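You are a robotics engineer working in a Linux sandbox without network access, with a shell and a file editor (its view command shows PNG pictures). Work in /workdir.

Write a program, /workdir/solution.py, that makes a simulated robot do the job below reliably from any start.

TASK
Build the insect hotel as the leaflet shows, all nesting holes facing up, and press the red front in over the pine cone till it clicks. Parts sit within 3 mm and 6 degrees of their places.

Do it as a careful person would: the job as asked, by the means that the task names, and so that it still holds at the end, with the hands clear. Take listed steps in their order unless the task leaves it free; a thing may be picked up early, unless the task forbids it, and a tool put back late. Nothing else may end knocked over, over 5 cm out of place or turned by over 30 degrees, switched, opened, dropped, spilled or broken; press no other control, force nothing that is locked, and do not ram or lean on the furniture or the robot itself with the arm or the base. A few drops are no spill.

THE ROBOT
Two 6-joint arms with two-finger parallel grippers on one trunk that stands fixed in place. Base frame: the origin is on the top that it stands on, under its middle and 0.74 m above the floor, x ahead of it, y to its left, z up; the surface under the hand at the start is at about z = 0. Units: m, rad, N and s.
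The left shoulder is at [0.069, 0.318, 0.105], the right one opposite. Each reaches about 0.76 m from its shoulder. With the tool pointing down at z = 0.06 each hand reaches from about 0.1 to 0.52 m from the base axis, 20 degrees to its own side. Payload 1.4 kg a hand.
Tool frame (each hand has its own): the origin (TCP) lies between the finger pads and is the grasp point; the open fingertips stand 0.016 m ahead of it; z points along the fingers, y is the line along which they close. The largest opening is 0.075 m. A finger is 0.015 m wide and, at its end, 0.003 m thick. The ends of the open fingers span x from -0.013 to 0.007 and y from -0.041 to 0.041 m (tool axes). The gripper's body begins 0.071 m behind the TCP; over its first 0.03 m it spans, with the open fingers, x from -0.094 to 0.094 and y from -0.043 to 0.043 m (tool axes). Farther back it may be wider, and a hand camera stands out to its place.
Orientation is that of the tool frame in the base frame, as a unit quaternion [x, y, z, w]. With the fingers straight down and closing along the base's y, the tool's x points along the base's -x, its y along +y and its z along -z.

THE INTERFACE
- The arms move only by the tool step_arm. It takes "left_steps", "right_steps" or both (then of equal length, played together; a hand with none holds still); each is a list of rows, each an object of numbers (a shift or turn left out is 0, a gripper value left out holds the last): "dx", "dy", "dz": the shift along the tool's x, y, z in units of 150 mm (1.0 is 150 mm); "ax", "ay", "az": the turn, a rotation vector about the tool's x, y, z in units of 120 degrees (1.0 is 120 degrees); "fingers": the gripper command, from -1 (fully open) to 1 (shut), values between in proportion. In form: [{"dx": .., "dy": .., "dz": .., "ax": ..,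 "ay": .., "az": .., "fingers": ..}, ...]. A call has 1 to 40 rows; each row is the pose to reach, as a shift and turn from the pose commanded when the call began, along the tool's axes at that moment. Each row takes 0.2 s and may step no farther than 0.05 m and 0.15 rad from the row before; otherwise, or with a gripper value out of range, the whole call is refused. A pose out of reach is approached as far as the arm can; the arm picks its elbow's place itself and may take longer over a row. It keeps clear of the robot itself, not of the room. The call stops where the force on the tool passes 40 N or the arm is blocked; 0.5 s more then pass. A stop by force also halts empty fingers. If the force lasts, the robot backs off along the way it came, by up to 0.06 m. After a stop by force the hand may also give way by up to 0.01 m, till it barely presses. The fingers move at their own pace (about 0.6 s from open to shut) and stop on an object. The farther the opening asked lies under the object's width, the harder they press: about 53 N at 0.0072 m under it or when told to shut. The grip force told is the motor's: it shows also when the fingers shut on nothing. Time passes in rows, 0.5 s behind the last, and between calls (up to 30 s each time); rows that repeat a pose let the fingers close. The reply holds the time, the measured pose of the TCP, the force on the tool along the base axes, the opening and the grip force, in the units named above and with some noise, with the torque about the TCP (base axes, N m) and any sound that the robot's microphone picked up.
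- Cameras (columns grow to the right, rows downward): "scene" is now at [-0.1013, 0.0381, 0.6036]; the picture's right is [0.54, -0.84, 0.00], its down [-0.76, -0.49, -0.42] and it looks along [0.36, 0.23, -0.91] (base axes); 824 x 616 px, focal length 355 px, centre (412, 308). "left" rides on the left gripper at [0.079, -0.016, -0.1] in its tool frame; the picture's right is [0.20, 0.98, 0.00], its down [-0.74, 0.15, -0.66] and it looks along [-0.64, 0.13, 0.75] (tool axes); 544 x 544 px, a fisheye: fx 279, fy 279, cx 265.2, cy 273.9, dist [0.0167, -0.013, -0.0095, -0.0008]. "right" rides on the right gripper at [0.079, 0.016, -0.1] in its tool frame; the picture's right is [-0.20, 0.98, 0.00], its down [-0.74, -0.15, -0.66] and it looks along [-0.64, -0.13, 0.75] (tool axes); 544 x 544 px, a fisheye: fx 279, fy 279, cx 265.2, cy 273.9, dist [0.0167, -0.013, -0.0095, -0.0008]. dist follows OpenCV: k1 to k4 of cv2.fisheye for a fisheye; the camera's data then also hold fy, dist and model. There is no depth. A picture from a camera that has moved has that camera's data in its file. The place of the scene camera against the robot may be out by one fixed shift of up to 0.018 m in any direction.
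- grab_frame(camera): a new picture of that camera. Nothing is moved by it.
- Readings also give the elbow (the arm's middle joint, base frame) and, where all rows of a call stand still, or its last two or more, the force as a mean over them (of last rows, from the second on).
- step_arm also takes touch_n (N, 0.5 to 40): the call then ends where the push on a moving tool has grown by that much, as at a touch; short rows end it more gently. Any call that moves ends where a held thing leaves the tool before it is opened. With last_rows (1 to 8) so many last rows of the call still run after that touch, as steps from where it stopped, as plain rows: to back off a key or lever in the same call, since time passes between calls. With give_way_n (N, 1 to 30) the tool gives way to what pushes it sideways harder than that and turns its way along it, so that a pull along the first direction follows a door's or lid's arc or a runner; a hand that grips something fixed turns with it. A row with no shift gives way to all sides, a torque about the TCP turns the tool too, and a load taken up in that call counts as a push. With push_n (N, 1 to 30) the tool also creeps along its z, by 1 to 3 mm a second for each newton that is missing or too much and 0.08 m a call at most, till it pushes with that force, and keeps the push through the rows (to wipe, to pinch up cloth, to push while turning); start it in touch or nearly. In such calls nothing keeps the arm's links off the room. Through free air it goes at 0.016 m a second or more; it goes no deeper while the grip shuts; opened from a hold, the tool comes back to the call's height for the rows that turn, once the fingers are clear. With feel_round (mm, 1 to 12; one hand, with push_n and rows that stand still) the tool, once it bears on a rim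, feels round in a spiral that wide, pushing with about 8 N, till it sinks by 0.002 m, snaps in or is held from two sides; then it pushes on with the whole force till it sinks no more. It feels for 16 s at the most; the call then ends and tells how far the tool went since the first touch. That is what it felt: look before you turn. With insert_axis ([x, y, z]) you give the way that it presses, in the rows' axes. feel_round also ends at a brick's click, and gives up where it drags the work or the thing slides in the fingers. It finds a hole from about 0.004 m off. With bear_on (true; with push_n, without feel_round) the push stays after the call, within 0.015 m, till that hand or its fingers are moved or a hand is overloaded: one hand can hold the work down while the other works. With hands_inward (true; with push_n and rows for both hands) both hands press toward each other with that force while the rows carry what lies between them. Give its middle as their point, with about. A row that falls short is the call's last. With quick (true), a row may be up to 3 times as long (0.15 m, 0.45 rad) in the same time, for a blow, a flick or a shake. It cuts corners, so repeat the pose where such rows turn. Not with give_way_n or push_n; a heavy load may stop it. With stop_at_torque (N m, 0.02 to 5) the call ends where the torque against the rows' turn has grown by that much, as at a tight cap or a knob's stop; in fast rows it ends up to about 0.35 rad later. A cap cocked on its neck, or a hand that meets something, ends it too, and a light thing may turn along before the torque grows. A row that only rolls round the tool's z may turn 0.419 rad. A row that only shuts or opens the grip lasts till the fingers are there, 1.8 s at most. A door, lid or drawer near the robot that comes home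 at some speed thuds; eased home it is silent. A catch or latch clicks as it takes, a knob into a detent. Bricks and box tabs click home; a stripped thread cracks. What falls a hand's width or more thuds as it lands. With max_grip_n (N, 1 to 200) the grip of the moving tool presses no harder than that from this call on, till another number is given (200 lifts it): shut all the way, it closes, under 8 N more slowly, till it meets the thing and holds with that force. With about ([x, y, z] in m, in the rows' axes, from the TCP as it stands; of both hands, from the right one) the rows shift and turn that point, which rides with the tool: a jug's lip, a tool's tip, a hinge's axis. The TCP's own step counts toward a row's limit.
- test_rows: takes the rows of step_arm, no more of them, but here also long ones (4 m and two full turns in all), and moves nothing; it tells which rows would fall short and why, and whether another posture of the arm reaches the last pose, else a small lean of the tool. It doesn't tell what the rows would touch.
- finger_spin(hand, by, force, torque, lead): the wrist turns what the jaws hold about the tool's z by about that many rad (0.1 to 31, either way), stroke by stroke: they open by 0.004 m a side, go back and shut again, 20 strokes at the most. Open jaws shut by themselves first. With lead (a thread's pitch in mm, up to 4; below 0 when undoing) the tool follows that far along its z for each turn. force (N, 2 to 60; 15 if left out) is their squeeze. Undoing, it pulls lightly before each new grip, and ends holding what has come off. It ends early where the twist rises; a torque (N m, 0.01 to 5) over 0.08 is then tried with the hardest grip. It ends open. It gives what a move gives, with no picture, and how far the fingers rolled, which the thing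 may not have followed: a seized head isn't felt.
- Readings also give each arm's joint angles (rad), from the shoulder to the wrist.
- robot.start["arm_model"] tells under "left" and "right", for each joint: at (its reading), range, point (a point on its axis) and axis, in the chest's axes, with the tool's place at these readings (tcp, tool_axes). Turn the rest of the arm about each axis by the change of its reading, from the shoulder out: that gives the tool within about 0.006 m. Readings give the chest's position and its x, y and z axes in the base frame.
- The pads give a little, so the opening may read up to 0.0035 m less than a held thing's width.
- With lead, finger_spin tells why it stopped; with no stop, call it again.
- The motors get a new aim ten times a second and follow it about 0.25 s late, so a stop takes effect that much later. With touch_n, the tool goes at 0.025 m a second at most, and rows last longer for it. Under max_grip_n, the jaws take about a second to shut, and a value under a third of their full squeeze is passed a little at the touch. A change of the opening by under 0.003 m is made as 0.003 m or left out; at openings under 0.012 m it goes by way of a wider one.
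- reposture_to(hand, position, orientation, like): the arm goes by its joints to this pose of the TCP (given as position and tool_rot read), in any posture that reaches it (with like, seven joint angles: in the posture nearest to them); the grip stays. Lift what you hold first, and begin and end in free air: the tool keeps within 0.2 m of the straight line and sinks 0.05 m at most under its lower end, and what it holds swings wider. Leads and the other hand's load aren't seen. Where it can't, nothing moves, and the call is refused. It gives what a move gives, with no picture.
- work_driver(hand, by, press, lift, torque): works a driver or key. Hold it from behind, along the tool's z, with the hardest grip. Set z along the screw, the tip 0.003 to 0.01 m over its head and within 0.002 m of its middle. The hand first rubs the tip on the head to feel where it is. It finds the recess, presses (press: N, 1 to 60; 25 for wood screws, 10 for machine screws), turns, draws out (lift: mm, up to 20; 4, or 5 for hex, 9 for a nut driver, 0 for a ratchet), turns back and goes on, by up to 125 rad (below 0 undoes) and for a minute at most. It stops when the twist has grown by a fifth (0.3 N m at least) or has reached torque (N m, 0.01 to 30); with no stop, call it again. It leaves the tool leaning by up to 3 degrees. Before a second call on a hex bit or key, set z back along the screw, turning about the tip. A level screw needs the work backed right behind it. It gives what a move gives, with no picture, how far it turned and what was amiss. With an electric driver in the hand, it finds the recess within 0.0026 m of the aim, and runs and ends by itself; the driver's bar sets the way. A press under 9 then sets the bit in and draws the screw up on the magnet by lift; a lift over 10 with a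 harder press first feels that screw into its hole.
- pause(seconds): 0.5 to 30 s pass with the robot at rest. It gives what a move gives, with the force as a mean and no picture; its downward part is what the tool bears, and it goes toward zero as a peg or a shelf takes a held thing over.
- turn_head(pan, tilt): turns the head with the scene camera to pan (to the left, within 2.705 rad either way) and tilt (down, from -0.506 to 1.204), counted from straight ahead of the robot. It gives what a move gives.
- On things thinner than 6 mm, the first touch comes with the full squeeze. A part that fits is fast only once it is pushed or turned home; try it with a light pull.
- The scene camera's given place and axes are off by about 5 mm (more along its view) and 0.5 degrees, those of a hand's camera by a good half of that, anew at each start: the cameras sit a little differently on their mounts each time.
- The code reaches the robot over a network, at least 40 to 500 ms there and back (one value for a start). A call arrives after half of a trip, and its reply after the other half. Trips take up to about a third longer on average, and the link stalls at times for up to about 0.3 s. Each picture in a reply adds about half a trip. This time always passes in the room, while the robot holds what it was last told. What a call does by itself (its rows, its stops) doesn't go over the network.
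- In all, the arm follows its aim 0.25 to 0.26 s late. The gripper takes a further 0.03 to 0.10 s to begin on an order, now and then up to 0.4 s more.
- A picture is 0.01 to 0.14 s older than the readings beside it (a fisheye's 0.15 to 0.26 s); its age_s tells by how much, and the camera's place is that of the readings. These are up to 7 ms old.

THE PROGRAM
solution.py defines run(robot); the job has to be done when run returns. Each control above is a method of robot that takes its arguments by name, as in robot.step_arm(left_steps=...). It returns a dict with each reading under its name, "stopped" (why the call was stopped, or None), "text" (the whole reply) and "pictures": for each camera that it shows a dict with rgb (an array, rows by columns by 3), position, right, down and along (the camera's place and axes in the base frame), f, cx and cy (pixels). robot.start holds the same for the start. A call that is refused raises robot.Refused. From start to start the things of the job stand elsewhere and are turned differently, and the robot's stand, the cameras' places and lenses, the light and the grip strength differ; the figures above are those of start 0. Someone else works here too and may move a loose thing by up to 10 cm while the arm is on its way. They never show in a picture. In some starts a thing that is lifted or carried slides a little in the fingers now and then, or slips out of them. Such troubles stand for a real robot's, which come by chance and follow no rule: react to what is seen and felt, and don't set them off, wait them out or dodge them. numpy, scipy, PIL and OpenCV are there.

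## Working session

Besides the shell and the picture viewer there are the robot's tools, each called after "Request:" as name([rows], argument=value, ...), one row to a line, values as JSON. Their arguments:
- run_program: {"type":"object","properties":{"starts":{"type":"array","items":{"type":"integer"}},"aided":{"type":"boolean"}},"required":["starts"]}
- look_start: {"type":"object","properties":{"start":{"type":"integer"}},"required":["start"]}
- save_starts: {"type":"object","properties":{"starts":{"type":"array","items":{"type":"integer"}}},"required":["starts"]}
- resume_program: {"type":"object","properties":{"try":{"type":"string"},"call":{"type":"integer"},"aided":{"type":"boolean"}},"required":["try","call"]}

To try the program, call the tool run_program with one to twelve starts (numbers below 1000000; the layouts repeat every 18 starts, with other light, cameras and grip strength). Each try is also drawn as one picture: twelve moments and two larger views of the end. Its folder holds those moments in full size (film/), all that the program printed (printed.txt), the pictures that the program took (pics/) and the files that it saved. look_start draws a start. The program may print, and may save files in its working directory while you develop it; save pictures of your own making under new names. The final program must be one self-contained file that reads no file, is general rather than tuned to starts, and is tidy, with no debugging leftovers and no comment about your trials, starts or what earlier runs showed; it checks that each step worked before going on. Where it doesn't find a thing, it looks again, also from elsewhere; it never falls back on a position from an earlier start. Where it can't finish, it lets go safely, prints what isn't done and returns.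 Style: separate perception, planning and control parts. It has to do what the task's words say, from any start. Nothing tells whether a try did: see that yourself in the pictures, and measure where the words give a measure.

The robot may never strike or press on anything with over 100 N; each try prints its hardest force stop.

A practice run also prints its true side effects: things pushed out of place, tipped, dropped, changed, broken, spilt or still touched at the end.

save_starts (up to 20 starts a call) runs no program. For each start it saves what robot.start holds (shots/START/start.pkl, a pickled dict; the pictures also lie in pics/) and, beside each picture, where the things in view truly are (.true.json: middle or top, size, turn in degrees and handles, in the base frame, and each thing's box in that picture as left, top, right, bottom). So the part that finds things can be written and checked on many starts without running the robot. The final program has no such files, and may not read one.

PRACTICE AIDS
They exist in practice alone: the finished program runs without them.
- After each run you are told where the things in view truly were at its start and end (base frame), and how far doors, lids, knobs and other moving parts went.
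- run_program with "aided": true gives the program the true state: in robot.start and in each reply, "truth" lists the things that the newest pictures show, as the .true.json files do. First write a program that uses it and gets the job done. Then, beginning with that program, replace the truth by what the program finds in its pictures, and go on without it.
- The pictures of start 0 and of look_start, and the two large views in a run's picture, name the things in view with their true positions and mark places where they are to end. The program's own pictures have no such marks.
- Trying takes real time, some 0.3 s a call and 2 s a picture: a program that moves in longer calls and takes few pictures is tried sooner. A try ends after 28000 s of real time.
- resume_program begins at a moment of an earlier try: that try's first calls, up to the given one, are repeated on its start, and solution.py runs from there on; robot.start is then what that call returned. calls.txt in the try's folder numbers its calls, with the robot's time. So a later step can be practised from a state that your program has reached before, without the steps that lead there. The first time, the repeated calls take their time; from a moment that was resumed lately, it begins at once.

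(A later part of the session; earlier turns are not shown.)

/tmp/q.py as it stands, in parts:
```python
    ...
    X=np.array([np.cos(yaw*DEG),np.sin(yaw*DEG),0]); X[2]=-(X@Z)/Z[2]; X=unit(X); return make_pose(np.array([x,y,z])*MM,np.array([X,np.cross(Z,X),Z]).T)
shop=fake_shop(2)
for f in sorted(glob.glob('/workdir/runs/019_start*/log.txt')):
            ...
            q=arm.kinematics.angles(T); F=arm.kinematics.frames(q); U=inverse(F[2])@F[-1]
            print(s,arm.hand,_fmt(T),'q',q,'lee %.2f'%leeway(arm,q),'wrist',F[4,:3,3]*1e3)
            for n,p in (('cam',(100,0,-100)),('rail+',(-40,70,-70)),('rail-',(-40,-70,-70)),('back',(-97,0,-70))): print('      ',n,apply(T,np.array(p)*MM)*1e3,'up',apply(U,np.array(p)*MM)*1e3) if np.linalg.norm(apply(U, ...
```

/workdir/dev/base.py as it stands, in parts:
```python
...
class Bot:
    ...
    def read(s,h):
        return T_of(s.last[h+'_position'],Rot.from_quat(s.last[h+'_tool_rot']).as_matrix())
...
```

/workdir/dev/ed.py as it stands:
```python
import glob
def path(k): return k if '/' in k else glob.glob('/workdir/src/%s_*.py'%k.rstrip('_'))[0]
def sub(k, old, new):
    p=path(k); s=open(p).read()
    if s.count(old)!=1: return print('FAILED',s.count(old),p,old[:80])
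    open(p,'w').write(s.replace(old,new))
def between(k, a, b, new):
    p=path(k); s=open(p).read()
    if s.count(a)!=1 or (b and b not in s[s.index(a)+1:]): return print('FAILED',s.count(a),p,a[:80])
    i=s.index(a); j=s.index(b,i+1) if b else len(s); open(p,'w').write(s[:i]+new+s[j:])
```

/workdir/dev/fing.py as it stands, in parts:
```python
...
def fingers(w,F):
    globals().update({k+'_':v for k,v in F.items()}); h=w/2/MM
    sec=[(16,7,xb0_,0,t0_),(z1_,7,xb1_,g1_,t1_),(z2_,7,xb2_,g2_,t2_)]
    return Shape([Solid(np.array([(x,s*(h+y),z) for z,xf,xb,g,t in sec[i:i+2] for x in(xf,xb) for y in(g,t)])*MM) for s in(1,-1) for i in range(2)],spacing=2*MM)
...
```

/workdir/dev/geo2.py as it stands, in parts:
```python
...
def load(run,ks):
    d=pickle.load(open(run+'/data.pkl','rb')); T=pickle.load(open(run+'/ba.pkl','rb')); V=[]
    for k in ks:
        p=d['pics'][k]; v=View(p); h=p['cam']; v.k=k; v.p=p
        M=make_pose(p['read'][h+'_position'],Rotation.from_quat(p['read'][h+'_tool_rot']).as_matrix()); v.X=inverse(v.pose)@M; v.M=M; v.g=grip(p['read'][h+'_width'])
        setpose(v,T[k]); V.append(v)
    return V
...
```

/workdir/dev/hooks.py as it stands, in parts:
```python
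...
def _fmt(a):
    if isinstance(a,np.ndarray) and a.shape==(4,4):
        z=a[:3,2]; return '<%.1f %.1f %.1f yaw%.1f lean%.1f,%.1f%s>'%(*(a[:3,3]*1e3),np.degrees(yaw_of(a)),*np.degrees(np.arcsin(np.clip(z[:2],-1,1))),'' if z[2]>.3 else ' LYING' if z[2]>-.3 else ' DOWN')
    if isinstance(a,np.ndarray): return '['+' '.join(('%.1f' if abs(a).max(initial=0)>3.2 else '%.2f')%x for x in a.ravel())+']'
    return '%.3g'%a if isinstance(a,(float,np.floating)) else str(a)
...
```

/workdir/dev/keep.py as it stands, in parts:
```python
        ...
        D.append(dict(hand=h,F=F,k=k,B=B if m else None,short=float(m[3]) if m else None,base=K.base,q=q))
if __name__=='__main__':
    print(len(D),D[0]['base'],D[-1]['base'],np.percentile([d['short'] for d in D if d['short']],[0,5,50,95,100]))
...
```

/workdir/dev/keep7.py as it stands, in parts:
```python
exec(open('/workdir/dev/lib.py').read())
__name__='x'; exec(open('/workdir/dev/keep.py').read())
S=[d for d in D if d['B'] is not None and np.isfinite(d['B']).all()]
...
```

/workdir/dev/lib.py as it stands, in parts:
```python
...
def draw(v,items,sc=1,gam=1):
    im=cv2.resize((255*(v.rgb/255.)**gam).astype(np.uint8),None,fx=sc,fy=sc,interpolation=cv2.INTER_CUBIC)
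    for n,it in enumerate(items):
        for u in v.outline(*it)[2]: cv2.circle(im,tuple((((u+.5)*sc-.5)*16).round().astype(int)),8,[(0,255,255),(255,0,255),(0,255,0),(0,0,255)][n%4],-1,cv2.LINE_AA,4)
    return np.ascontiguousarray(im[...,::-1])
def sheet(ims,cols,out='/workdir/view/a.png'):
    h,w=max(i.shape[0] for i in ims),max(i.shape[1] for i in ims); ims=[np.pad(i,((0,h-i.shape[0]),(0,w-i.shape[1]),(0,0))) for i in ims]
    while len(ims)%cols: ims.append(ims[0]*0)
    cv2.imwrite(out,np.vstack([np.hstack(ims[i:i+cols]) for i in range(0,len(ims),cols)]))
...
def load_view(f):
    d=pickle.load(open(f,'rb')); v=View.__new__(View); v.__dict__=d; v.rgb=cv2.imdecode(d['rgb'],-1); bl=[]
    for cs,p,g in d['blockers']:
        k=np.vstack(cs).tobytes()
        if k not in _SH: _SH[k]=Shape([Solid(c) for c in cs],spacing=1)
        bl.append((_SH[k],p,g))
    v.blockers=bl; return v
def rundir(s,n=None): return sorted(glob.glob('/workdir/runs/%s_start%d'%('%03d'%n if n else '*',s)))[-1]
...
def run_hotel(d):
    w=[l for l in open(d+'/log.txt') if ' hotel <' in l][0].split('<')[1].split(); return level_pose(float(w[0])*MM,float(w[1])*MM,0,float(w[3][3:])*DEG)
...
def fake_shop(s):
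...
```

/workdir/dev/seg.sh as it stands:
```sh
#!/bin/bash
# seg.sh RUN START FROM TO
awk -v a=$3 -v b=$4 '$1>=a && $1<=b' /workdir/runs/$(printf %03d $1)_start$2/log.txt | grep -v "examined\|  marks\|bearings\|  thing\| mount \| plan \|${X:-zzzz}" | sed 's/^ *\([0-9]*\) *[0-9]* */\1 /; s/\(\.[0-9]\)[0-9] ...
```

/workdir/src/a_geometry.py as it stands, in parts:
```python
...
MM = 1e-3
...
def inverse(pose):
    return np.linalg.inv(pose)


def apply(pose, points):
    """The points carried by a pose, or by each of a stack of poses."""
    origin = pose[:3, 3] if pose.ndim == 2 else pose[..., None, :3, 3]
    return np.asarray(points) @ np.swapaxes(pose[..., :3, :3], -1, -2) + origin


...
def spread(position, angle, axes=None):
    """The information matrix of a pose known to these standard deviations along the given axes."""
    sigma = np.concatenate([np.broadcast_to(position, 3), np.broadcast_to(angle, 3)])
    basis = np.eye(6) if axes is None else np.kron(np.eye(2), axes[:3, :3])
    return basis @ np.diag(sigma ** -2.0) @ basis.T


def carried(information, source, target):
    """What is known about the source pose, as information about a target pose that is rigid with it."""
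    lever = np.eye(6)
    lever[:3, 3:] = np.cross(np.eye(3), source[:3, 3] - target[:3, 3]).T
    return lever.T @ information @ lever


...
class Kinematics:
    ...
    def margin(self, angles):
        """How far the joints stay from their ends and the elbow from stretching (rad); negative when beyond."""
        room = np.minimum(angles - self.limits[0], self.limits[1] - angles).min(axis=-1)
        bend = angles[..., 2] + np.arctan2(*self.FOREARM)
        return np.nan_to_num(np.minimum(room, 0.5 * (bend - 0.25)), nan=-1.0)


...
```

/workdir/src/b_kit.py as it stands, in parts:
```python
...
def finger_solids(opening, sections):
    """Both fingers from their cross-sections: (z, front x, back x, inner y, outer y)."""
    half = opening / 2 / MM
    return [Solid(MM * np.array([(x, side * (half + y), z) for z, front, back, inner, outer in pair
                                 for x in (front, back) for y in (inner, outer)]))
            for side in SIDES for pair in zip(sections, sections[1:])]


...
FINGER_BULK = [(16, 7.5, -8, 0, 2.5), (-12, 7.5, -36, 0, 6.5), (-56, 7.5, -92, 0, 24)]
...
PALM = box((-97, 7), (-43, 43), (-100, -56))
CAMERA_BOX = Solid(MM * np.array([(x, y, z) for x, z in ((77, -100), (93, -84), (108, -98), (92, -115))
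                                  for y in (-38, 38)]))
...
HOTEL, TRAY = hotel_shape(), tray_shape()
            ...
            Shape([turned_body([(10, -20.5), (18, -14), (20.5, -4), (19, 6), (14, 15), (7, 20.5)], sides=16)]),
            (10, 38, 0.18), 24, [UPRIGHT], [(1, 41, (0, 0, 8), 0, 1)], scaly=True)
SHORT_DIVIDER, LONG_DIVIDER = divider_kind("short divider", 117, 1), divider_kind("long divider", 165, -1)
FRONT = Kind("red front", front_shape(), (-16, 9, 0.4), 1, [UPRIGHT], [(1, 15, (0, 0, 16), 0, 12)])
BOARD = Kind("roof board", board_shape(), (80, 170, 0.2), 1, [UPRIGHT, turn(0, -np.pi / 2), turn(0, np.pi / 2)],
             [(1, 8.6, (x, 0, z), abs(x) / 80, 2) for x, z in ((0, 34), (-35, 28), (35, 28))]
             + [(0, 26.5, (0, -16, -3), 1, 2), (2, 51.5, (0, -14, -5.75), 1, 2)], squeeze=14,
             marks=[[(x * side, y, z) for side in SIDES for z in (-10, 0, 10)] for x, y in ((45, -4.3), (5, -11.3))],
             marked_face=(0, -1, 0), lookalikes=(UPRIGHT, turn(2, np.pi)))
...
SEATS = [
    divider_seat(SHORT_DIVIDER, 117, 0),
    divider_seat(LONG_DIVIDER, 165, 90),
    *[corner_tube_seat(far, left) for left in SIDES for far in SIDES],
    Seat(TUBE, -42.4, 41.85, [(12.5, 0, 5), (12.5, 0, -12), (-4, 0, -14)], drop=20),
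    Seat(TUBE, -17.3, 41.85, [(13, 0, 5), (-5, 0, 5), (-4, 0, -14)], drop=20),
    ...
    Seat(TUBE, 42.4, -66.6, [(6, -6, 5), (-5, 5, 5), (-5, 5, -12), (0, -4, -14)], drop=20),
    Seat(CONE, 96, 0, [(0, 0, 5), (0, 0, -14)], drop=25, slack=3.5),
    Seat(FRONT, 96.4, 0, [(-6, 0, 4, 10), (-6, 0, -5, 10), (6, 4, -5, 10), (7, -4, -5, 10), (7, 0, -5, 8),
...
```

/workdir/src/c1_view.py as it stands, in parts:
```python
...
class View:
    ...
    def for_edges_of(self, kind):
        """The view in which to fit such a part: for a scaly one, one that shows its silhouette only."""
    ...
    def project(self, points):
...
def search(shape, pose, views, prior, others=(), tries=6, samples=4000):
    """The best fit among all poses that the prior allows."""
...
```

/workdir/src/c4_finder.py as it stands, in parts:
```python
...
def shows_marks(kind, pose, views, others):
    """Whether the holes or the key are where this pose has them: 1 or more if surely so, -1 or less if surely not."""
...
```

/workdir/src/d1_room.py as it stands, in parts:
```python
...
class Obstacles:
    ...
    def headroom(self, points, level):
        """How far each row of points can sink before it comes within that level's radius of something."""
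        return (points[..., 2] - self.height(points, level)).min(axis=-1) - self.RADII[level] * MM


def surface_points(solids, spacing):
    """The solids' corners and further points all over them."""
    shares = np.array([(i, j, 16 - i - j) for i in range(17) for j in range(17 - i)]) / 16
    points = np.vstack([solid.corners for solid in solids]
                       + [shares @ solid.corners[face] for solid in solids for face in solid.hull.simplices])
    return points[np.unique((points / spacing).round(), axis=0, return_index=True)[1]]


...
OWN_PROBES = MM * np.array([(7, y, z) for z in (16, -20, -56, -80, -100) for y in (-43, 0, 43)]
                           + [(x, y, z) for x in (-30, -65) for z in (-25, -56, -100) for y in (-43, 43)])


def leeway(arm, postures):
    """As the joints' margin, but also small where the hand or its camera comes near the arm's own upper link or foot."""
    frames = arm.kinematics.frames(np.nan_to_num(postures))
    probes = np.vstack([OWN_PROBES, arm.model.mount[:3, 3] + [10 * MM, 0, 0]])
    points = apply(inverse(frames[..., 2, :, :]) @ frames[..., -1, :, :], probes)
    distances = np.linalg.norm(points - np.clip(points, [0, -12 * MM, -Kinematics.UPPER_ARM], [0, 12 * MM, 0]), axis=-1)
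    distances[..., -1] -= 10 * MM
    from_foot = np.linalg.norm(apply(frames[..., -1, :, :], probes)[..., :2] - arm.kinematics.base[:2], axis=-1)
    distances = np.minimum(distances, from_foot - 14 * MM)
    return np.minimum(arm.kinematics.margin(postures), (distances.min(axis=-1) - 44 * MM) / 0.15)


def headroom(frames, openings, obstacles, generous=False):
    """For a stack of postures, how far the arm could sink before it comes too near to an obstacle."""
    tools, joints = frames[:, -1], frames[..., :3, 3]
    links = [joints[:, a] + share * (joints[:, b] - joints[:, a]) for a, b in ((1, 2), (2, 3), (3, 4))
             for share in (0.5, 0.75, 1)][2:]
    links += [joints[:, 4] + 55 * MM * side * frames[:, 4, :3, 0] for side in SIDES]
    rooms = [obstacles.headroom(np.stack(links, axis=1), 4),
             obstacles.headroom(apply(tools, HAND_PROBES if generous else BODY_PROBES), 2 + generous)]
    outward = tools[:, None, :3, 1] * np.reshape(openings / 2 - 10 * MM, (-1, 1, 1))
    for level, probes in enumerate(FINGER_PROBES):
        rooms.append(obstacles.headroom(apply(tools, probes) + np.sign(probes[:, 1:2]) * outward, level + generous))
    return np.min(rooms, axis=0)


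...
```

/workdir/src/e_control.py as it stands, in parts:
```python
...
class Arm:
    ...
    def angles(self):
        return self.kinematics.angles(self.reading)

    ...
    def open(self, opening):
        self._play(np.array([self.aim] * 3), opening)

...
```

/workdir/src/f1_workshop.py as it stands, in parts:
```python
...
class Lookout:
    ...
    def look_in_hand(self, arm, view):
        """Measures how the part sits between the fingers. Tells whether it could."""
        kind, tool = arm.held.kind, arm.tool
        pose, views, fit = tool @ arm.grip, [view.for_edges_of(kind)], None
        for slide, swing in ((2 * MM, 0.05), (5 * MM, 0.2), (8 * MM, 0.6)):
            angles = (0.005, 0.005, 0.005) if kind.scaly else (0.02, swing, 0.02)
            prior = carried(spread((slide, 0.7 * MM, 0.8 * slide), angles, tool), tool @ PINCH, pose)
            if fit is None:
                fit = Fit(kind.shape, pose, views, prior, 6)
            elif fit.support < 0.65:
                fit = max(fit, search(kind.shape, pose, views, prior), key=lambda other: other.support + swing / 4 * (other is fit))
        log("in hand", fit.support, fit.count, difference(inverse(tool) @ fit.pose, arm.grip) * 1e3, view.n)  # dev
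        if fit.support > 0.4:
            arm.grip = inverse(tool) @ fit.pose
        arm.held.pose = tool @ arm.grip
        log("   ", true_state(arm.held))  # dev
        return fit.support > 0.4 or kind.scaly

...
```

```bash
cd /workdir
cat > /tmp/q2.py <<'EOF'
exec(open('/tmp/q.py').read().replace("print(s,arm.hand,_fmt(T)","X.append((s,arm,T));(s,arm.hand,_fmt(T)").replace("shop=fake_shop(2)","shop=fake_shop(2);X=[]").replace("<.13","<0"))
src=open('/workdir/dev/keep.py').read().split("if __name__")[0].split('\n',2)[2]; exec(src)
A={a.hand:a for a in shop.arms}
def pts(o): return surface_points(finger_solids(o,FINGER_BULK)+[PALM,CAMERA_BOX],10*MM)
def dist(T,base,P):
    p=(apply(T,P)-np.append(base[:2],0))/MM; o=[]
    for lo,hi in (((-38,-102,0),(38,102,12)),((-38,-102,0),(38,102,60)),((0,-102,0),(0,102,30))): o.append(np.linalg.norm(p-np.clip(p,lo,hi),axis=-1).min(-1))
    return np.array(o).T
for s,arm,T in X: print(s,dist(T,arm.kinematics.base,pts(.042)))
P=pts(.075); n=0
for d in D:
    if d['B'] is None: continue
    a=A[d['hand']]; T=d['B'][-1]; l=leeway(a,a.kinematics.angles(T))
    if l>.08 and abs(T[1,3])>.11:
        n+=1
        if n<14: print(d['hand'],_fmt(T),'%.2f'%l,dist(T,d['base'],P))
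print(n,sum(d['B'] is not None for d in D),len(D))
fr=np.vstack([dist(d['F'][:d['k'],-1],d['base'],P) for d in D]); print('free',np.percentile(fr,[0,.1,1,5],axis=0).T)
EOF
python3 /tmp/q2.py 2>&1 | sed 's/\(\.[0-9]\)[0-9]\( \|\]\)/\1\2/g; s/  */ /g'; cat dev/x3.py | cut -c1-250
```

```text
19 [40.9 0. 36.9]
22 [41.6 9.5 31.1]
25 [27.1 8.9 25.9]
25 [36.7 18.2 31.9]
25 [33.5 13.3 27.3]
25 [33.0 18.1 31.9 ]
33 [ 81.8 53.9 100.5]
left <135.3 393.4 44.1 yaw-49.1 lean16.2,-24.7 DOWN> 0.1 [18.2 0. 13.7]
left <157.1 439.4 29.1 yaw-57.1 lean43.2,6.9 DOWN> 0.2 [11.4 0. 19.1]
left <122.5 407.0 39.9 yaw165.5 lean27.4,-16.6 DOWN> 0.1 [20.5 0. 42.5]
left <84.3 164.1 47.0 yaw-146.4 lean-8.2,4.5 DOWN> 0.1 [23.9 0. 8.2]
left <133.3 187.7 21.3 yaw24.9 lean-19.8,-8.2 DOWN> 0.1 [ 7.4 0. 32.9]
left <108.7 179.4 52.1 yaw-157.9 lean-2.4,18.9 DOWN> 0.1 [36.1 0. 32.3]
left <211.8 487.1 21.3 yaw-158.9 lean35.3,18.8 DOWN> 0.3 [ 9.0 0. 27.6]
left <111.3 405.1 20.7 yaw159.4 lean-8.1,-21.0 DOWN> 0.0 [ 8.4 0. 29.9]
left <164.9 134.4 29.5 yaw101.9 lean39.4,-6.9 DOWN> 0.0 [31.2 0. 14.1]
left <166.8 219.0 10.0 yaw49.7 lean5.6,5.1 DOWN> 0.1 [ 9.9 0. 16.8]
left <82.9 154.7 16.2 yaw2.5 lean-22.1,0.6 DOWN> 0.2 [5.3 0. 6.8]
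left <228.4 207.7 30.3 yaw169.6 lean27.7,-12.9 DOWN> 0.0 [43.0 0. 40.7]
left <88.7 163.9 35.7 yaw177.8 lean-9.5,-2.4 DOWN> 0.2 [ 4.8 0. 19.8]
307 2868 3909
free [[ 0. 1.7 16.2 39.3]
 [ 0. 0. 0. 13.5]
 [ 0.3 13.6 29.5 50.2]]
def _run(robot):
    shop=Workshop(robot); rng=np.random.default_rng(_START); out=[]
    for arm in shop.arms:
        arm.swing([arm.aim - [0, 0.3, 0, 0, 0, 0], arm.rest], 0.035); arm.confirm_aim()
    arm=shop.arms[_START%2]; K=arm.kinematics; s=1 if arm.hand=='left' else -1
    home=np.array([-.4*s,0.1,0.0,-0.1,0,0]); arm.swing([home]); arm.aim_is_known=False; arm.confirm_aim()
    t0=time.time()
    while time.time()-t0<420:
        az=s*rng.uniform(-1.6,1.2); z=rng.uniform(.01,.16); 
        R=turn(2,az)@turn(1,rng.uniform(-.7,.7))@turn(0,rng.uniform(-.6,.6))@turn(2,rng.uniform(-2,2))@turn(1,np.pi)
        rs=np.linspace(.32,.06,27)
        T=np.array([make_pose([K.base[0]+r*np.cos(az),K.base[1]+r*np.sin(az),z])@R for r in rs]); q=K.angles(T); ok=K.margin(q)>.03
        if not ok[0]: continue
        n=len(ok) if ok.all() else ok.argmin()
        if n<8: continue
        ch=difference(inverse(K.tool(arm.aim))@T[:n],np.eye(4))
        rows=[dict(zip(("dx","dy","dz","ax","ay","az"),r)) for r in (ch/np.repeat([.15,120*DEG],3)).tolist()]
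        t1=time.time()
        try: r=robot.test_rows(**{arm.hand+'_steps':rows})
        except robot.Refused as e: log('refused',e); continue
        out.append((q[:n],r['text']))
        if len(out)<4: log(time.time()-t1,{k:v for k,v in r.items() if k!='pictures'})
    pickle.dump((arm.hand,out),open('probe.pkl','wb'))
```

```bash
cd /workdir && cat > /tmp/q3.py <<'EOF'
exec(open('/tmp/q2.py').read().split('def dist')[0])
def dist(T,base,P):
    p=(apply(T,P)-np.append(base[:2],0))/MM; o=[]
    for h in (20,40,53,67,80):
        lo,hi=(-36,-100,0),(36,100,h); o.append(np.linalg.norm(p-np.clip(p,lo,hi),axis=-1).min(-1))
    return np.array(o).T
for s,arm,T in X: print(s,dist(T,arm.kinematics.base,pts(.042)))
P=pts(.035); B=[]
for d in D:
    if d['B'] is None: continue
    a=A[d['hand']]; T=d['B'][-1]; l=leeway(a,a.kinematics.angles(T))
    if l>.1 and abs(T[1,3])>.11: B.append(dist(T,d['base'],P))
print(len(B),np.percentile(B,[5,25,50,75,90],axis=0).T)
fr=np.vstack([dist(d['F'][:d['k'],-1],d['base'],P) for d in D]); print('free',np.percentile(fr,[0,.1,.3,1,3],axis=0).T)
EOF
python3 /tmp/q3.py 2>&1 | sed 's/\(\.[0-9]\)[0-9]\( \|\]\)/\1\2/g; s/  */ /g'
```

```text
19 [34.8 17.1 5.6 0. 0. ]
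22 [37.3 23.0 15.0 11.3 11.1 ]
25 [25.9 17.9 13.7 9.8 9.1 ]
25 [37.0 29.1 23.2 16.8 12.5]
25 [31.6 23.7 18.3 13.3 9.2]
25 [32.8 27.1 22.3 17.0 12.2]
33 [77.1 64.3 58.1 54.3 50.5]
247 [[ 1.5 13.4 20.3 27.6 35.2]
 [ 0. 5.0 9.1 13.5 19.0]
 [ 0. 1.1 3.7 7.0 13.1]
 [ 0. 0. 0.9 4.1 9.6]
 [ 0. 0. 0. 2.5 8.1]]
free [[ 0. 4.8 11.9 22.6 35.7]
 [ 0. 0. 5.1 13.2 24.7]
 [ 0. 0. 0.3 7.1 18.0]
 [ 0. 0. 0. 1.2 11.2]
 [ 0. 0. 0. 0. 5.4]]
```

```bash
cd /workdir && cat > /tmp/e3.py <<'EOF'
exec(open('/workdir/dev/ed.py').read())
between('d1','def leeway','def headroom(frames','''def distance_from_box(points, low, high):
    return np.linalg.norm(points - np.clip(points, MM * np.array(low), MM * np.array(high)), axis=-1)


def leeway(arm, postures):
    """As the joints' margin, but also small where the hand or its camera comes near the arm's own upper link or foot."""
    frames = arm.kinematics.frames(np.nan_to_num(postures))
    points = apply(frames[..., -1, :, :], np.vstack([OWN_PROBES, arm.model.mount[:3, 3] + [10 * MM, 0, 0]]))
    from_link = distance_from_box(apply(inverse(frames[..., 2, :, :]), points), (0, -12, -264), (0, 12, 0)) - 44 * MM
    from_link[..., -1] -= 10 * MM
    points = points - np.append(arm.kinematics.base[:2], 0)
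    from_foot = np.minimum(distance_from_box(points, (-36, -100, 0), (36, 100, 60)) - 10 * MM,
                           distance_from_box(points, (0, 0, 0), (0, 0, 140)) - 58 * MM)
    return np.minimum(arm.kinematics.margin(postures), np.minimum(from_link, from_foot).min(axis=-1) / 0.15)


''')
sub('d1','''for z in (-25, -56, -100) for y in (-43, 43)])''','''for z in (-25, -56, -100) for y in (-43, 43)]
                           + [(-92, y, -56) for y in (-25, 25)])''')
sub('b','[(1, 41, (0, 0, 8), 0, 1)]','[(1, 41, (0, 0, 0), 0, 1)]')
sub('b','drop=25, slack=3.5','drop=28, slack=3.5')
sub('f1','''        kind, tool = arm.held.kind, arm.tool
        pose, views, fit = tool @ arm.grip, [view.for_edges_of(kind)], None
''','''        kind, tool = arm.held.kind, arm.tool
        if kind.scaly:
            return True
        pose, views, fit = tool @ arm.grip, [view], None
''')
sub('f1','''            angles = (0.005, 0.005, 0.005) if kind.scaly else (0.02, swing, 0.02)
            prior = carried(spread((slide, 0.7 * MM, 0.8 * slide), angles, tool)''','''            prior = carried(spread((slide, 0.7 * MM, 0.8 * slide), (0.02, swing, 0.02), tool)''')
sub('f1','return fit.support > 0.4 or kind.scaly','return fit.support > 0.4')
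sub('f1','''"""Measures how the part sits between the fingers. Tells whether it could."""''','''"""Measures how the part sits between the fingers, unless its outline is too ragged. Tells whether all is well."""''')
EOF
python3 /tmp/e3.py; sed -n '/^def between/,$p' dev/ed.py; grep -n "def headroom(frames" src/d1_room.py; python3 /tmp/q.py | grep lee | sed 's/.*lee/lee/; s/wrist.*//' | tr '\n' ' '; X="hotel " dev/seg.sh 19 19 432 470
```

```text
def between(k, a, b, new):
    p=path(k); s=open(p).read()
    if s.count(a)!=1 or (b and b not in s[s.index(a)+1:]): return print('FAILED',s.count(a),p,a[:80])
    i=s.index(a); j=s.index(b,i+1) if b else len(s); open(p,'w').write(s[:i]+new+s[j:])
70:def headroom(frames, openings, obstacles, generous=False):
lee -0.06  lee 0.02  lee 0.01  lee 0.03  lee 0.01  lee 0.02  lee 0.03  432 shut 15.1 15 [0.2 -0.3 -1.1 -0.5 -1.2 3.0]
434 in hand 0.7 247 [-2.8 -0.3 3.1 -19.3 -40.9 -26.5] 129
434 
437 in hand 0.771 247 [-0.5 0.1 0.9 -9.2 -10.9 -3.0] 130
437 
438 start [0.2 0.2 0.7] room 14.3
439 reached [2.5 0.9 0.8] [4.0 0.0 -2.0] [7.3 -0.0 -0.4] [-0.3, 0.9, 1.5]
440 reached [2.4 0.3 1.3] [2.0 0.0 -1.9] [6.4 -4.3 -0.9] [3.2, 0.7, 2.4]
441 press 15 [-0.9 -0.0 -1.9 4.9 7.6 -3.2] [2.7, 0.4, 13.7]
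442 press 24 [-3.5 0.9 -5.0 7.3 24.7 -4.0] [2.0, -0.7, 21.1]
443 press 33 [-5.0 1.2 -9.5 9.4 35.7 -7.3] [2.0, -1.6, 28.8]
444 press 42 [-5.8 0.5 -10.6 10.2 42.3 -9.2] [1.5, -1.5, 34.7]
445 ! left 3 stopped: stopped in row 2 (left hand): the force on the tool passed its limit at 41 N (the readings are from after the stop); t
445 press 50 [1.0 1.2 -1.3 15.2 -4.5 -10.0] [-0.1, 0.1, 1.6]
451 in hand 0.772 248 [-0.1 -0.0 0.1 -17.8 5.8 -20.0] 131
451 
452 start [0.0 -0.0 -0.3] room 14.2
453 reached [8.0 -0.5 6.1] [4.0 0.0 -2.0] [4.6 -23.5 -3.6] [1.7, -0.9, 3.0]
457 in hand 0.766 248 [-0.2 -0.0 0.2 -2.1 -7.8 -5.1] 132
457 
458 start [0.8 0.6 0.3] room 14.4
459 reached [3.9 -2.2 3.2] [4.0 0.0 -2.0] [-4.8 -7.4 -5.9] [-1.0, 0.2, 1.0]
460 reached [3.7 -2.3 3.4] [2.0 0.0 -1.9] [-7.5 -16.3 -0.5] [-0.2, -0.4, 1.7]
461 press 15 [-1.6 -0.6 -1.9 -3.1 3.4 1.7] [-1.1, -0.1, 12.0]
462 press 24 [-3.8 -0.9 -4.7 -3.4 24.2 -0.0] [-1.8, 0.5, 21.1]
463 press 33 [-6.2 -0.4 -9.8 -0.8 41.3 -1.1] [0.2, 0.6, 28.2]
464 press 42 [-6.9 -0.5 -10.7 -4.1 46.6 -1.3] [2.7, -0.9, 37.2]
465 ! left 3 stopped: stopped in row 2 (left hand): the force on the tool passed its limit at 41 N (the readings are from after the stop); t
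465 press 50 [1.5 -2.0 -2.5 -15.1 -1.6 6.0] [0.8, -0.8, 2.0]
467 MISHAP the red front doesn't go in
```

```bash
cd /workdir && X="hotel " dev/seg.sh 19 34 462 500 | cut -c1-120; grep -h -B3 "heard: snap" runs/019_start{20,22,32,33,53}/log.txt | grep "press\|reached" | cut -c10-120
```

```text
463 in hand 0.709 249 [-0.9 1.1 3.4 -4.4 -19.9 18.6] 133
463 
466 in hand 0.717 249 [-1.2 0.7 2.3 -14.4 -17.2 12.3] 134
466 
467 start [-0.1 -0.4 -0.7] room 14.6
468 reached [2.8 -1.9 0.5] [4.0 -0.0 -2.0] [-5.9 1.0 -2.0] [0.8, 0.1, 0.1]
469 reached [1.5 -1.2 1.5] [2.0 -0.0 -2.0] [-7.6 -3.9 3.3] [-1.3, 0.9, -0.6]
470 press 15 [-1.0 1.2 -3.8 2.0 15.7 1.1] [0.6, -0.2, 14.5]
471 press 24 [-3.5 3.7 -6.9 10.5 29.3 -1.2] [0.3, 1.3, 22.0]
472 press 33 [-4.7 4.2 -12.0 20.0 50.1 0.8] [1.5, 1.7, 28.7]
473 press 42 [-5.7 4.6 -14.2 15.7 60.0 3.0] [1.4, 0.2, 37.1]
474 ! left 4 stopped: stopped in row 3 (left hand): the force on the tool passed its limit at 45 N (the readings are fro
474 press 50 [3.5 -3.5 -2.5 -38.1 18.4 5.3] [0.3, -0.4, 4.9]
480 in hand 0.717 247 [-0.8 0.3 -0.4 -0.4 3.2 17.1] 135
480 
481 start [-0.0 0.5 -0.8] room 13.7
482 reached [2.4 -4.0 1.5] [4.0 -0.1 -2.0] [-11.1 -1.0 -5.1] [1.5, -1.7, 1.0]
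483 reached [2.6 -3.7 1.1] [2.0 -0.0 -1.9] [-12.0 -2.7 -4.9] [1.3, -0.7, 0.6]
484 press 15 [-2.4 1.2 -2.4 10.3 8.1 -2.9] [-0.5, 1.5, 14.6]
485 press 24 [-5.1 3.3 -6.4 16.6 30.3 -4.4] [0.3, 1.2, 21.9]
486 press 33 [-5.8 4.1 -12.0 17.6 48.3 -5.0] [0.1, 0.0, 30.8]
487 ! left 4 stopped: stopped in row 4 (left hand): the force on the tool passed its limit at 41 N (the readings are fro
487 press 42 [1.1 -2.1 -1.2 -23.0 14.8 -7.7] [-1.2, -0.4, 3.8]
488 ! left 16 stopped: stopped in row 13 (left hand): the force on the tool passed its limit at 41 N (the readings are f
488 press 50 [0.5 -1.5 -5.4 -5.5 -8.8 -19.3] [0.0, -1.1, 2.7]
492 SEATED red front 0.794 [0.8 -0.3 -1.2 -17.8 -27.9 -5.4]  136
496 ends roof board <412.7 -372.5 50.3 yaw-0.2 lean-0.3,-1.6> [2.1 0.0]
500 ends roof board <412.6 -308.9 48.1 yaw-0.0 lean0.2,0.4> [0.0 -1.2]
500 LEG roof board right <412.6 -308.9 48.1 yaw-0.0 lean0.2,0.4> grasp <410.3 -308.6 89.8 yaw-180.0 lean9.8,-0.4 DOWN> t
   reached [0.57 0.20 1.13] [4.0 -0.0 -2.0] [-1.1 4.2 -6.4] [-1.3, 0.3, 0.3]
   reached [0.01 0.16 1.32] [2.00 -0.02 -2.00] [-2.0 2.4 -4.4] [0.2, -0.3, 1.6]
   press 15 [-0.2 1.8 -2.9 11.2 3.3 1.7] [-1.0, -0.3, 13.3]
   reached [1.24 -0.90 0.38] [4.0 0.0 -2.0] [-1.8 5.4 -16.9] [-0.3, 0.4, 1.7]
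   reached [0.92 -1.04 0.71] [2.00 0.01 -1.99] [0.7 0.8 -14.3] [0.6, -0.6, 1.4]
   reached [1.54 -1.04 1.02] [4.0 -0.0 -2.0] [0.2 1.0 -7.0] [-0.9, 0.5, 1.7]
   reached [0.99 -1.28 1.50] [2.00 -0.01 -1.99] [-2.3 -5.1 -5.9] [-0.1, 0.4, 1.9]
   reached [1.86 -0.35 -0.61] [4.0 0.0 -2.0] [-1.0 13.1 -9.4] [-0.8, 1.2, 0.3]
   reached [1.80 -0.41 -0.39] [2.00 0.00 -2.00] [-3.0 7.4 -7.3] [0.8, -0.5, 0.6]
   reached [3.15 -2.86 2.10] [4.0 -0.0 -2.0] [-10.3 -6.1 -7.2] [-0.5, 0.7, 1.3]
   reached [2.3 -3.2 2.3] [2.00 -0.00 -1.99] [-8.3 -6.8 -5.9] [1.4, -0.1, 1.5]
```

```bash
cd /workdir && for f in runs/019_start{19,20,22,32,33,34,53}/log.txt runs/015_start*/log.txt; do echo -n "${f:5:11} "; awk '/LEG red/{p=1} /LEG roof/{p=0} p' $f | grep "LEG\|press\|snap\|SEATED" | sed 's/.*LEG red front \([lr]\).*grasp <[^y]*\(yaw[^D]*\).*/ \1 \2/; s/.*press \([0-9]*\) \[[^ ]* [^ ]* \([^ ]*\).*/ \1:\2/; s/.*left the tool.*snap.*/ LSNAP/; s/.*snap.*/ SNAP/; s/.*SEATED red front/ S/' | tr -d '\n' | cut -c1-330; echo; done; grep -h "snap" runs/019_start{22,34}/log.txt | cut -c1-600
```

```text
019_start19  l yaw-150.0 lean17.3,10.5  15:-1.9 24:-5.0 33:-9.5 42:-10.6 50:-1.3 15:-1.9 24:-4.7 33:-9.8 42:-10.7 50:-2.5 l yaw180.0 lean20.0,0.0  SNAP 15:-3.1 S 0.805 [1.9 -0.5 -2.3 -3.0 -28.3 -3.6]  138

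019_start20  l yaw173.1 lean19.4,-2.7  15:-2.9 SNAP 24:-6.2 S 0.821 [1.7 -0.9 -2.3 -15.0 -34.1 -9.0]  122

019_start22  l yaw149.8 lean17.0,-10.0  SNAP 15:-3.4 S 0.83 [1.5 -0.8 -1.8 -23.7 -35.6 -6.6]  140

019_start32  l yaw159.5 lean18.9,-7.1  15:-1.8 24:-3.7 33:-11.6 42:-12.4 50:-2.6 l yaw120.0 lean9.8,-17.2  l yaw180.0 lean30.0,0.0  SNAP 15:-3.5 S 0.795 [1.1 -0.6 -1.2 -4.0 -14.1 5.3]  226

019_start33  l yaw150.5 lean17.1,-9.9  SNAP 15:-3.3 S 0.8 [1.2 -0.5 -1.8 -18.5 -29.1 -4.9]  166

019_start34  l yaw119.7 lean14.5,-25.6  15:-3.8 24:-6.9 33:-12.0 42:-14.2 50:-2.5 15:-2.4 24:-6.4 33:-12.0 42:-1.2 SNAP 50:-5.4 S 0.794 [0.8 -0.3 -1.2 -17.8 -27.9 -5.4]  136

019_start53  l yaw150.5 lean17.4,-9.7  l yaw120.0 lean9.8,-17.2  SNAP 15:-6.6 S 0.854 [0.6 -0.4 -1.5 -23.9 -36.1 -1.6]  119

015_start18  l yaw-179.8 lean10.5,0.2  SNAP 15:-1.50 S 0.87 [-1.1 -0.2 1.6 5.0 -1.2 0.5]  161

015_start23  l yaw167.3 lean19.4,-4.3  15:-5.7 SNAP 24:-7.4 S 0.818 [2.0 -0.3 -2.4 -0.1 -38.3 5.9]  182

015_start24  l yaw-168.3 lean0.5,0.1  r yaw-60.0 lean-5.0,8.6  15:-4.6 SNAP 24:-6.8 S 0.838 [1.0 -0.1 -1.6 9.5 -34.8 2.3]  142

015_start26  l yaw149.8 lean17.7,-10.0  15:-3.0 SNAP 24:-5.4 S 0.832 [1.4 -0.3 -2.1 -10.0 -34.8 3.2]  116

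015_start27 
015_start28  l yaw153.2 lean0.5,-0.3  r yaw-60.0 lean-9.8,17.2  SNAP 15:-4.1 S 0.857 [0.3 0.1 -0.9 35.0 -36.6 13.0]  133

015_start29  l yaw-53.5 lean-11.3,15.9  SNAP 15:-4.0 S 0.861 [-0.1 1.2 0.1 -28.7 -15.5 -5.1]  171

015_start30  l yaw120.2 lean9.9,-16.7  SNAP 15:-4.8 S 0.829 [0.3 -0.3 -1.0 -30.8 -33.8 -3.6]  137

015_start35 
 487 1188   ! left 4 heard: snap
 488 1283   ! left 16 stopped: stopped in row 13 (left hand): the force on the tool passed its limit at 41 N (the readings are from after the stop); the commanded pose is now the measured one heard: snap
```

```bash
cd /workdir; python3 - <<'EOF'
import json,glob
n=0
for f in sorted(glob.glob('/workdir/shots/*/pics/*.true.json')):
    d=json.load(open(f)); d=d if isinstance(d,list) else d.get('things',d)
    for t in d:
        if 'front' in t['name'] and n<2: print(f[-35:],t); n+=1
EOF
cat > /tmp/q.py <<'EOF'
exec(open('/workdir/dev/lib.py').read())
ims=[]
for s,n in ((19,138),(20,122),(33,166)):
    d=rundir(s,19); V=[load_view(d+'/views/%03d.pkl'%n),load_view(sorted(glob.glob(d+'/views/*.pkl'))[-1])]
    for v in V:
        H=search(HOTEL,run_hotel(d),[v],spread(4*MM,.02),[(x.kind.shape,run_hotel(d)@x.pose) for x in SEATS[:17]]).pose; P=H@SEATS[16].pose
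        u=(v.project(P[:3,3])*2.5).astype(int); im=draw(v,[(FRONT.shape,P,[(HOTEL,H)])],2.5,.7); im=np.pad(im,((300,300),(300,300),(0,0)))
        ims.append(im[u[1]+100:u[1]+500,u[0]+30:u[0]+570])
sheet(ims[0::2]+ims[1::2],3)
EOF
python3 /tmp/q.py
```

```text
(no output)
```

View /workdir/view/a.png

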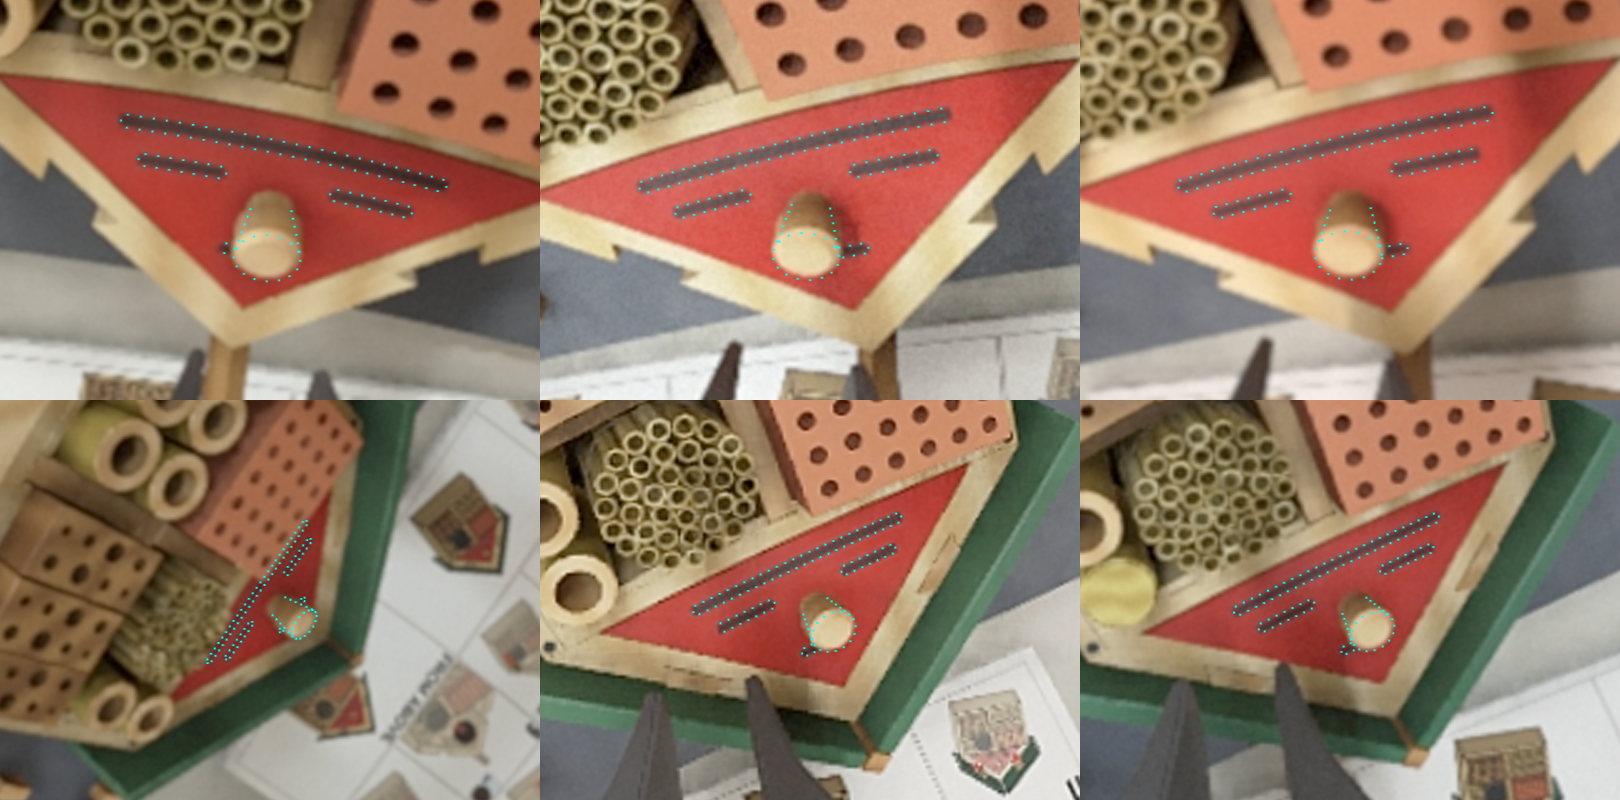

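```bash
cd /workdir; grep -h "SEATED" runs/019_start*/log.txt | grep -v "tilt [0-3] " | grep tilt | cut -c1-150 | head; grep -h "LEG bamboo\|ends bamboo" runs/019_start33/log.txt | tail -8 | cut -c1-200; grep "marks bamboo" runs/019_start33/log.txt | grep LYING | cut -c1-140 | tail; cat > /tmp/q.py <<'EOF'
exec(open('/workdir/dev/lib.py').read())
ims=[]
for s,n in ((19,130),(19,129),(34,134)):
    d=rundir(s,19); v=load_view(d+'/views/%03d.pkl'%n)
    ims.append(draw(v,[],1.5,.7)[230:700,100:720])
sheet(ims,3)
EOF
python3 /tmp/q.py
```

```text
 507 1401 SEATED bamboo tube 0.737 [0.4 0.4 -0.4 6.5 34.6 0.3] TRUE-believed [1.60 -1.67 -0.00] tilt 180 [] 142
 571 1538 SEATED pine cone 0.477 [-3.7 -0.9 -0.1 0.2 0.1 -0.0] TRUE-believed [4.3 -0.9 -2.5] tilt 113 [] 159
 573 1543 SEATED pine cone 0.297 [-3.3 -1.1 -0.2 0.2 -0.1 0.0] TRUE-believed [3.7 -0.7 -2.5] tilt 113 [] 160
 578 1557 SEATED pine cone 0.239 [-0.95 -1.35 -0.18 0.09 -0.35 0.13] TRUE-believed [3.8 -1.0 -2.5] tilt 113 [] 161
 700 1890 SEATED bamboo tube 0.707 [-0.3 -0.4 -1.4 2.4 -5.1 0.1] TRUE-believed [-0.34 -0.30 -0.00] tilt 180 [] 191
 150  514 LEG bamboo tube left <304.6 312.7 46.0 yaw0.2 lean-0.1,0.1> grasp <301.4 314.6 81.2 yaw150.2 lean17.4,-9.8 DOWN> to None
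 167  557 LEG bamboo tube left <224.4 413.2 45.9 yaw1.6 lean-0.3,0.2> grasp <221.0 415.0 81.0 yaw151.6 lean17.8,-9.5 DOWN> to None
 184  594 LEG bamboo tube left <305.2 253.3 45.7 yaw-3.8 lean-0.4,-0.5> grasp <302.9 249.9 80.8 yaw-123.8 lean11.4,17.0 DOWN> to None
 202  630 LEG bamboo tube left <305.1 373.2 46.5 yaw-4.2 lean-1.4,-0.7> grasp <301.0 371.1 81.6 yaw-154.2 lean19.3,9.3 DOWN> to None
 445 1225 LEG bamboo tube right <151.1 216.4 33.8 yaw8.6 lean-0.1,-0.6> grasp <152.9 211.6 68.2 yaw-66.1 lean-11.5,27.8 DOWN> to None
 468 1285 ends bamboo tube <173.0 318.8 10.3 yaw177.3 lean83.6,6.3 LYING> [1.47 0.00]
 468 1294 LEG bamboo tube left <173.0 318.8 10.3 yaw177.3 lean83.6,6.3 LYING> grasp <196.4 321.4 25.1 yaw-173.6 lean-10.5,-1.1 DOWN> to <95.3 468.1 11.8 yaw180.0 lean-90.0,0.0 LYING>
 484 1342 LEG bamboo tube left <95.3 468.1 11.8 yaw180.0 lean-90.0,0.0 LYING> grasp <64.2 468.1 19.2 yaw-0.0 lean30.0,-0.0 DOWN> to None
  78  329     marks bamboo tube <173.9 318.7 11.3 yaw13.8 lean83.2,6.8 LYING> 0.558 0.238
 468 1285     marks bamboo tube <173.9 318.7 11.3 yaw13.8 lean83.2,6.8 LYING> 0.733 0.483
```

View /workdir/view/a.png

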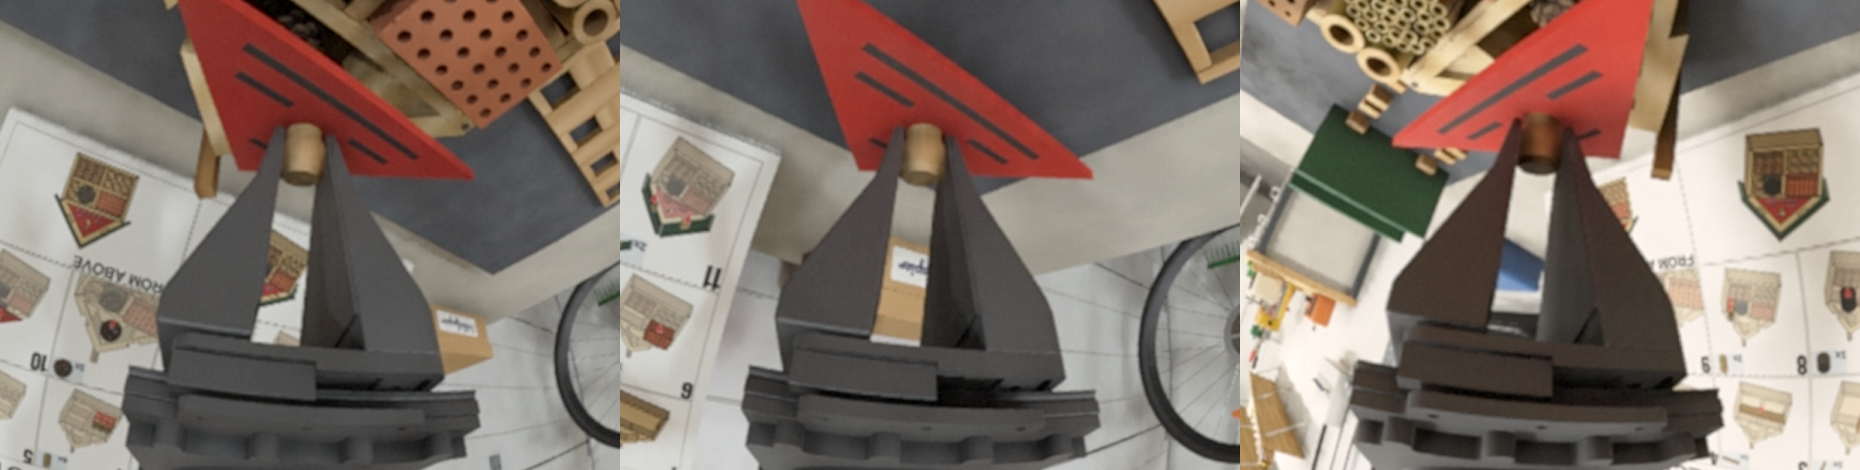

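```bash
cd /workdir && cat > dev/marks.py <<'EOF'
exec(open('/workdir/dev/lib.py').read())
import re,collections
C=[]
def log(*a):
    if 'marks' in a[0]: C.append((a[3],a[4]))
R=collections.defaultdict(list)
for f in sorted(glob.glob('/workdir/runs/%03d_start*/log.txt'%int(sys.argv[1]))):
    d=os.path.dirname(f); H=run_hotel(d); k=-1; new=False
    for l in open(f):
        if ' LEG ' in l: new=True
        if ' in hand ' in l: n=int(l.split()[-1])
        if 'SEATED' in l and new:
            new=False; k+=1; s=SEATS[k]
            if not s.kind.marks or s.kind is BOARD: continue
            others=[(HOTEL,H)]+[(x.kind.shape,H@x.pose) for x in SEATS[:k]]
            for name,m,P in (('hand',n,H@s.above),('seat',int(l.split()[-1]),H@s.pose)):
                v=load_view(d+'/views/%03d.pkl'%m); P=search(s.kind.shape,P,[v],spread(2*MM,.02),others,2,500).pose; C.clear(); shows_marks(s.kind,P,[v],others)
                R[s.kind.name,name].append(C[0] if C else (0,np.nan))
                if 'tilt 180' in l: print('WRONG',name,C)
for k,v in R.items():
    v=np.array(v); print(k,len(v),'unseen',np.isnan(v[:,1]).sum(),'clear',np.median(v[:,0]).round(2),'lowest',np.sort(v[:,1])[:8])
EOF
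python3 dev/marks.py 19; grep -h "marks bamboo.*LYING" runs/01[59]_start*/log.txt | awk '{printf "%.1f:%.2f\n",$(NF-1),$NF}' | sort -t: -k2 -n | uniq | tr '\n' ' '
```

```text
WRONG hand []
WRONG seat []
('bamboo tube', 'hand') 72 unseen 14 clear 1.04 lowest [-0.26 -0.11 -0.05  0.01  0.02  0.06  0.07  0.08]
('bamboo tube', 'seat') 72 unseen 10 clear 1.2 lowest [0.47 0.5  0.51 0.53 0.55 0.55 0.56 0.56]
('drilled block', 'hand') 27 unseen 0 clear 1.44 lowest [0.28 0.35 0.36 0.37 0.37 0.38 0.38 0.38]
('drilled block', 'seat') 27 unseen 0 clear 1.36 lowest [0.63 0.65 0.66 0.66 0.67 0.73 0.79 0.81]
('nesting brick', 'hand') 9 unseen 3 clear 1.09 lowest [0.35 0.51 0.79 0.82 0.91 0.93  nan  nan]
('nesting brick', 'seat') 9 unseen 0 clear 1.23 lowest [0.59 0.62 0.68 0.71 0.8  0.86 0.87 0.89]
0.9:-0.36 1.0:-0.35 0.6:-0.33 0.9:-0.31 0.9:-0.30 0.7:-0.29 0.6:-0.25 0.8:-0.20 0.9:-0.20 1.0:-0.20 0.7:-0.18 0.9:-0.16 0.8:-0.15 0.9:-0.15 0.6:-0.14 0.8:-0.14 0.9:-0.14 0.8:-0.12 0.7:-0.10 0.9:-0.10 0.6:-0.09 0.6:-0.06 0.8:-0.06 0.9:-0.06 0.6:-0.04 0.7:-0.04 0.8:-0.04 0.9:-0.04 0.8:-0.03 0.7:-0.02 0.8:-0.02 0.9:-0.01 0.5:-0.00 0.5:0.00 0.8:0.01 0.9:0.01 0.6:0.02 0.9:0.02 0.6:0.03 0.9:0.03 0.5:0.04 0.6:0.04 0.8:0.04 0.5:0.06 0.6:0.06 0.5:0.07 0.8:0.07 0.6:0.08 0.9:0.08 0.6:0.13 0.7:0.13 0.6:0.16 0.6:0.18 0.6:0.19 0.6:0.24 0.5:0.27 0.6:0.28 0.8:0.31 0.5:0.32 0.8:0.33 0.8:0.38 0.6:0.39 0.5:0.42 0.8:0.43 0.9:0.43 0.9:0.44 0.8:0.46 0.9:0.47 0.7:0.48 0.9:0.48 0.9:0.52 0.9:0.64 
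```

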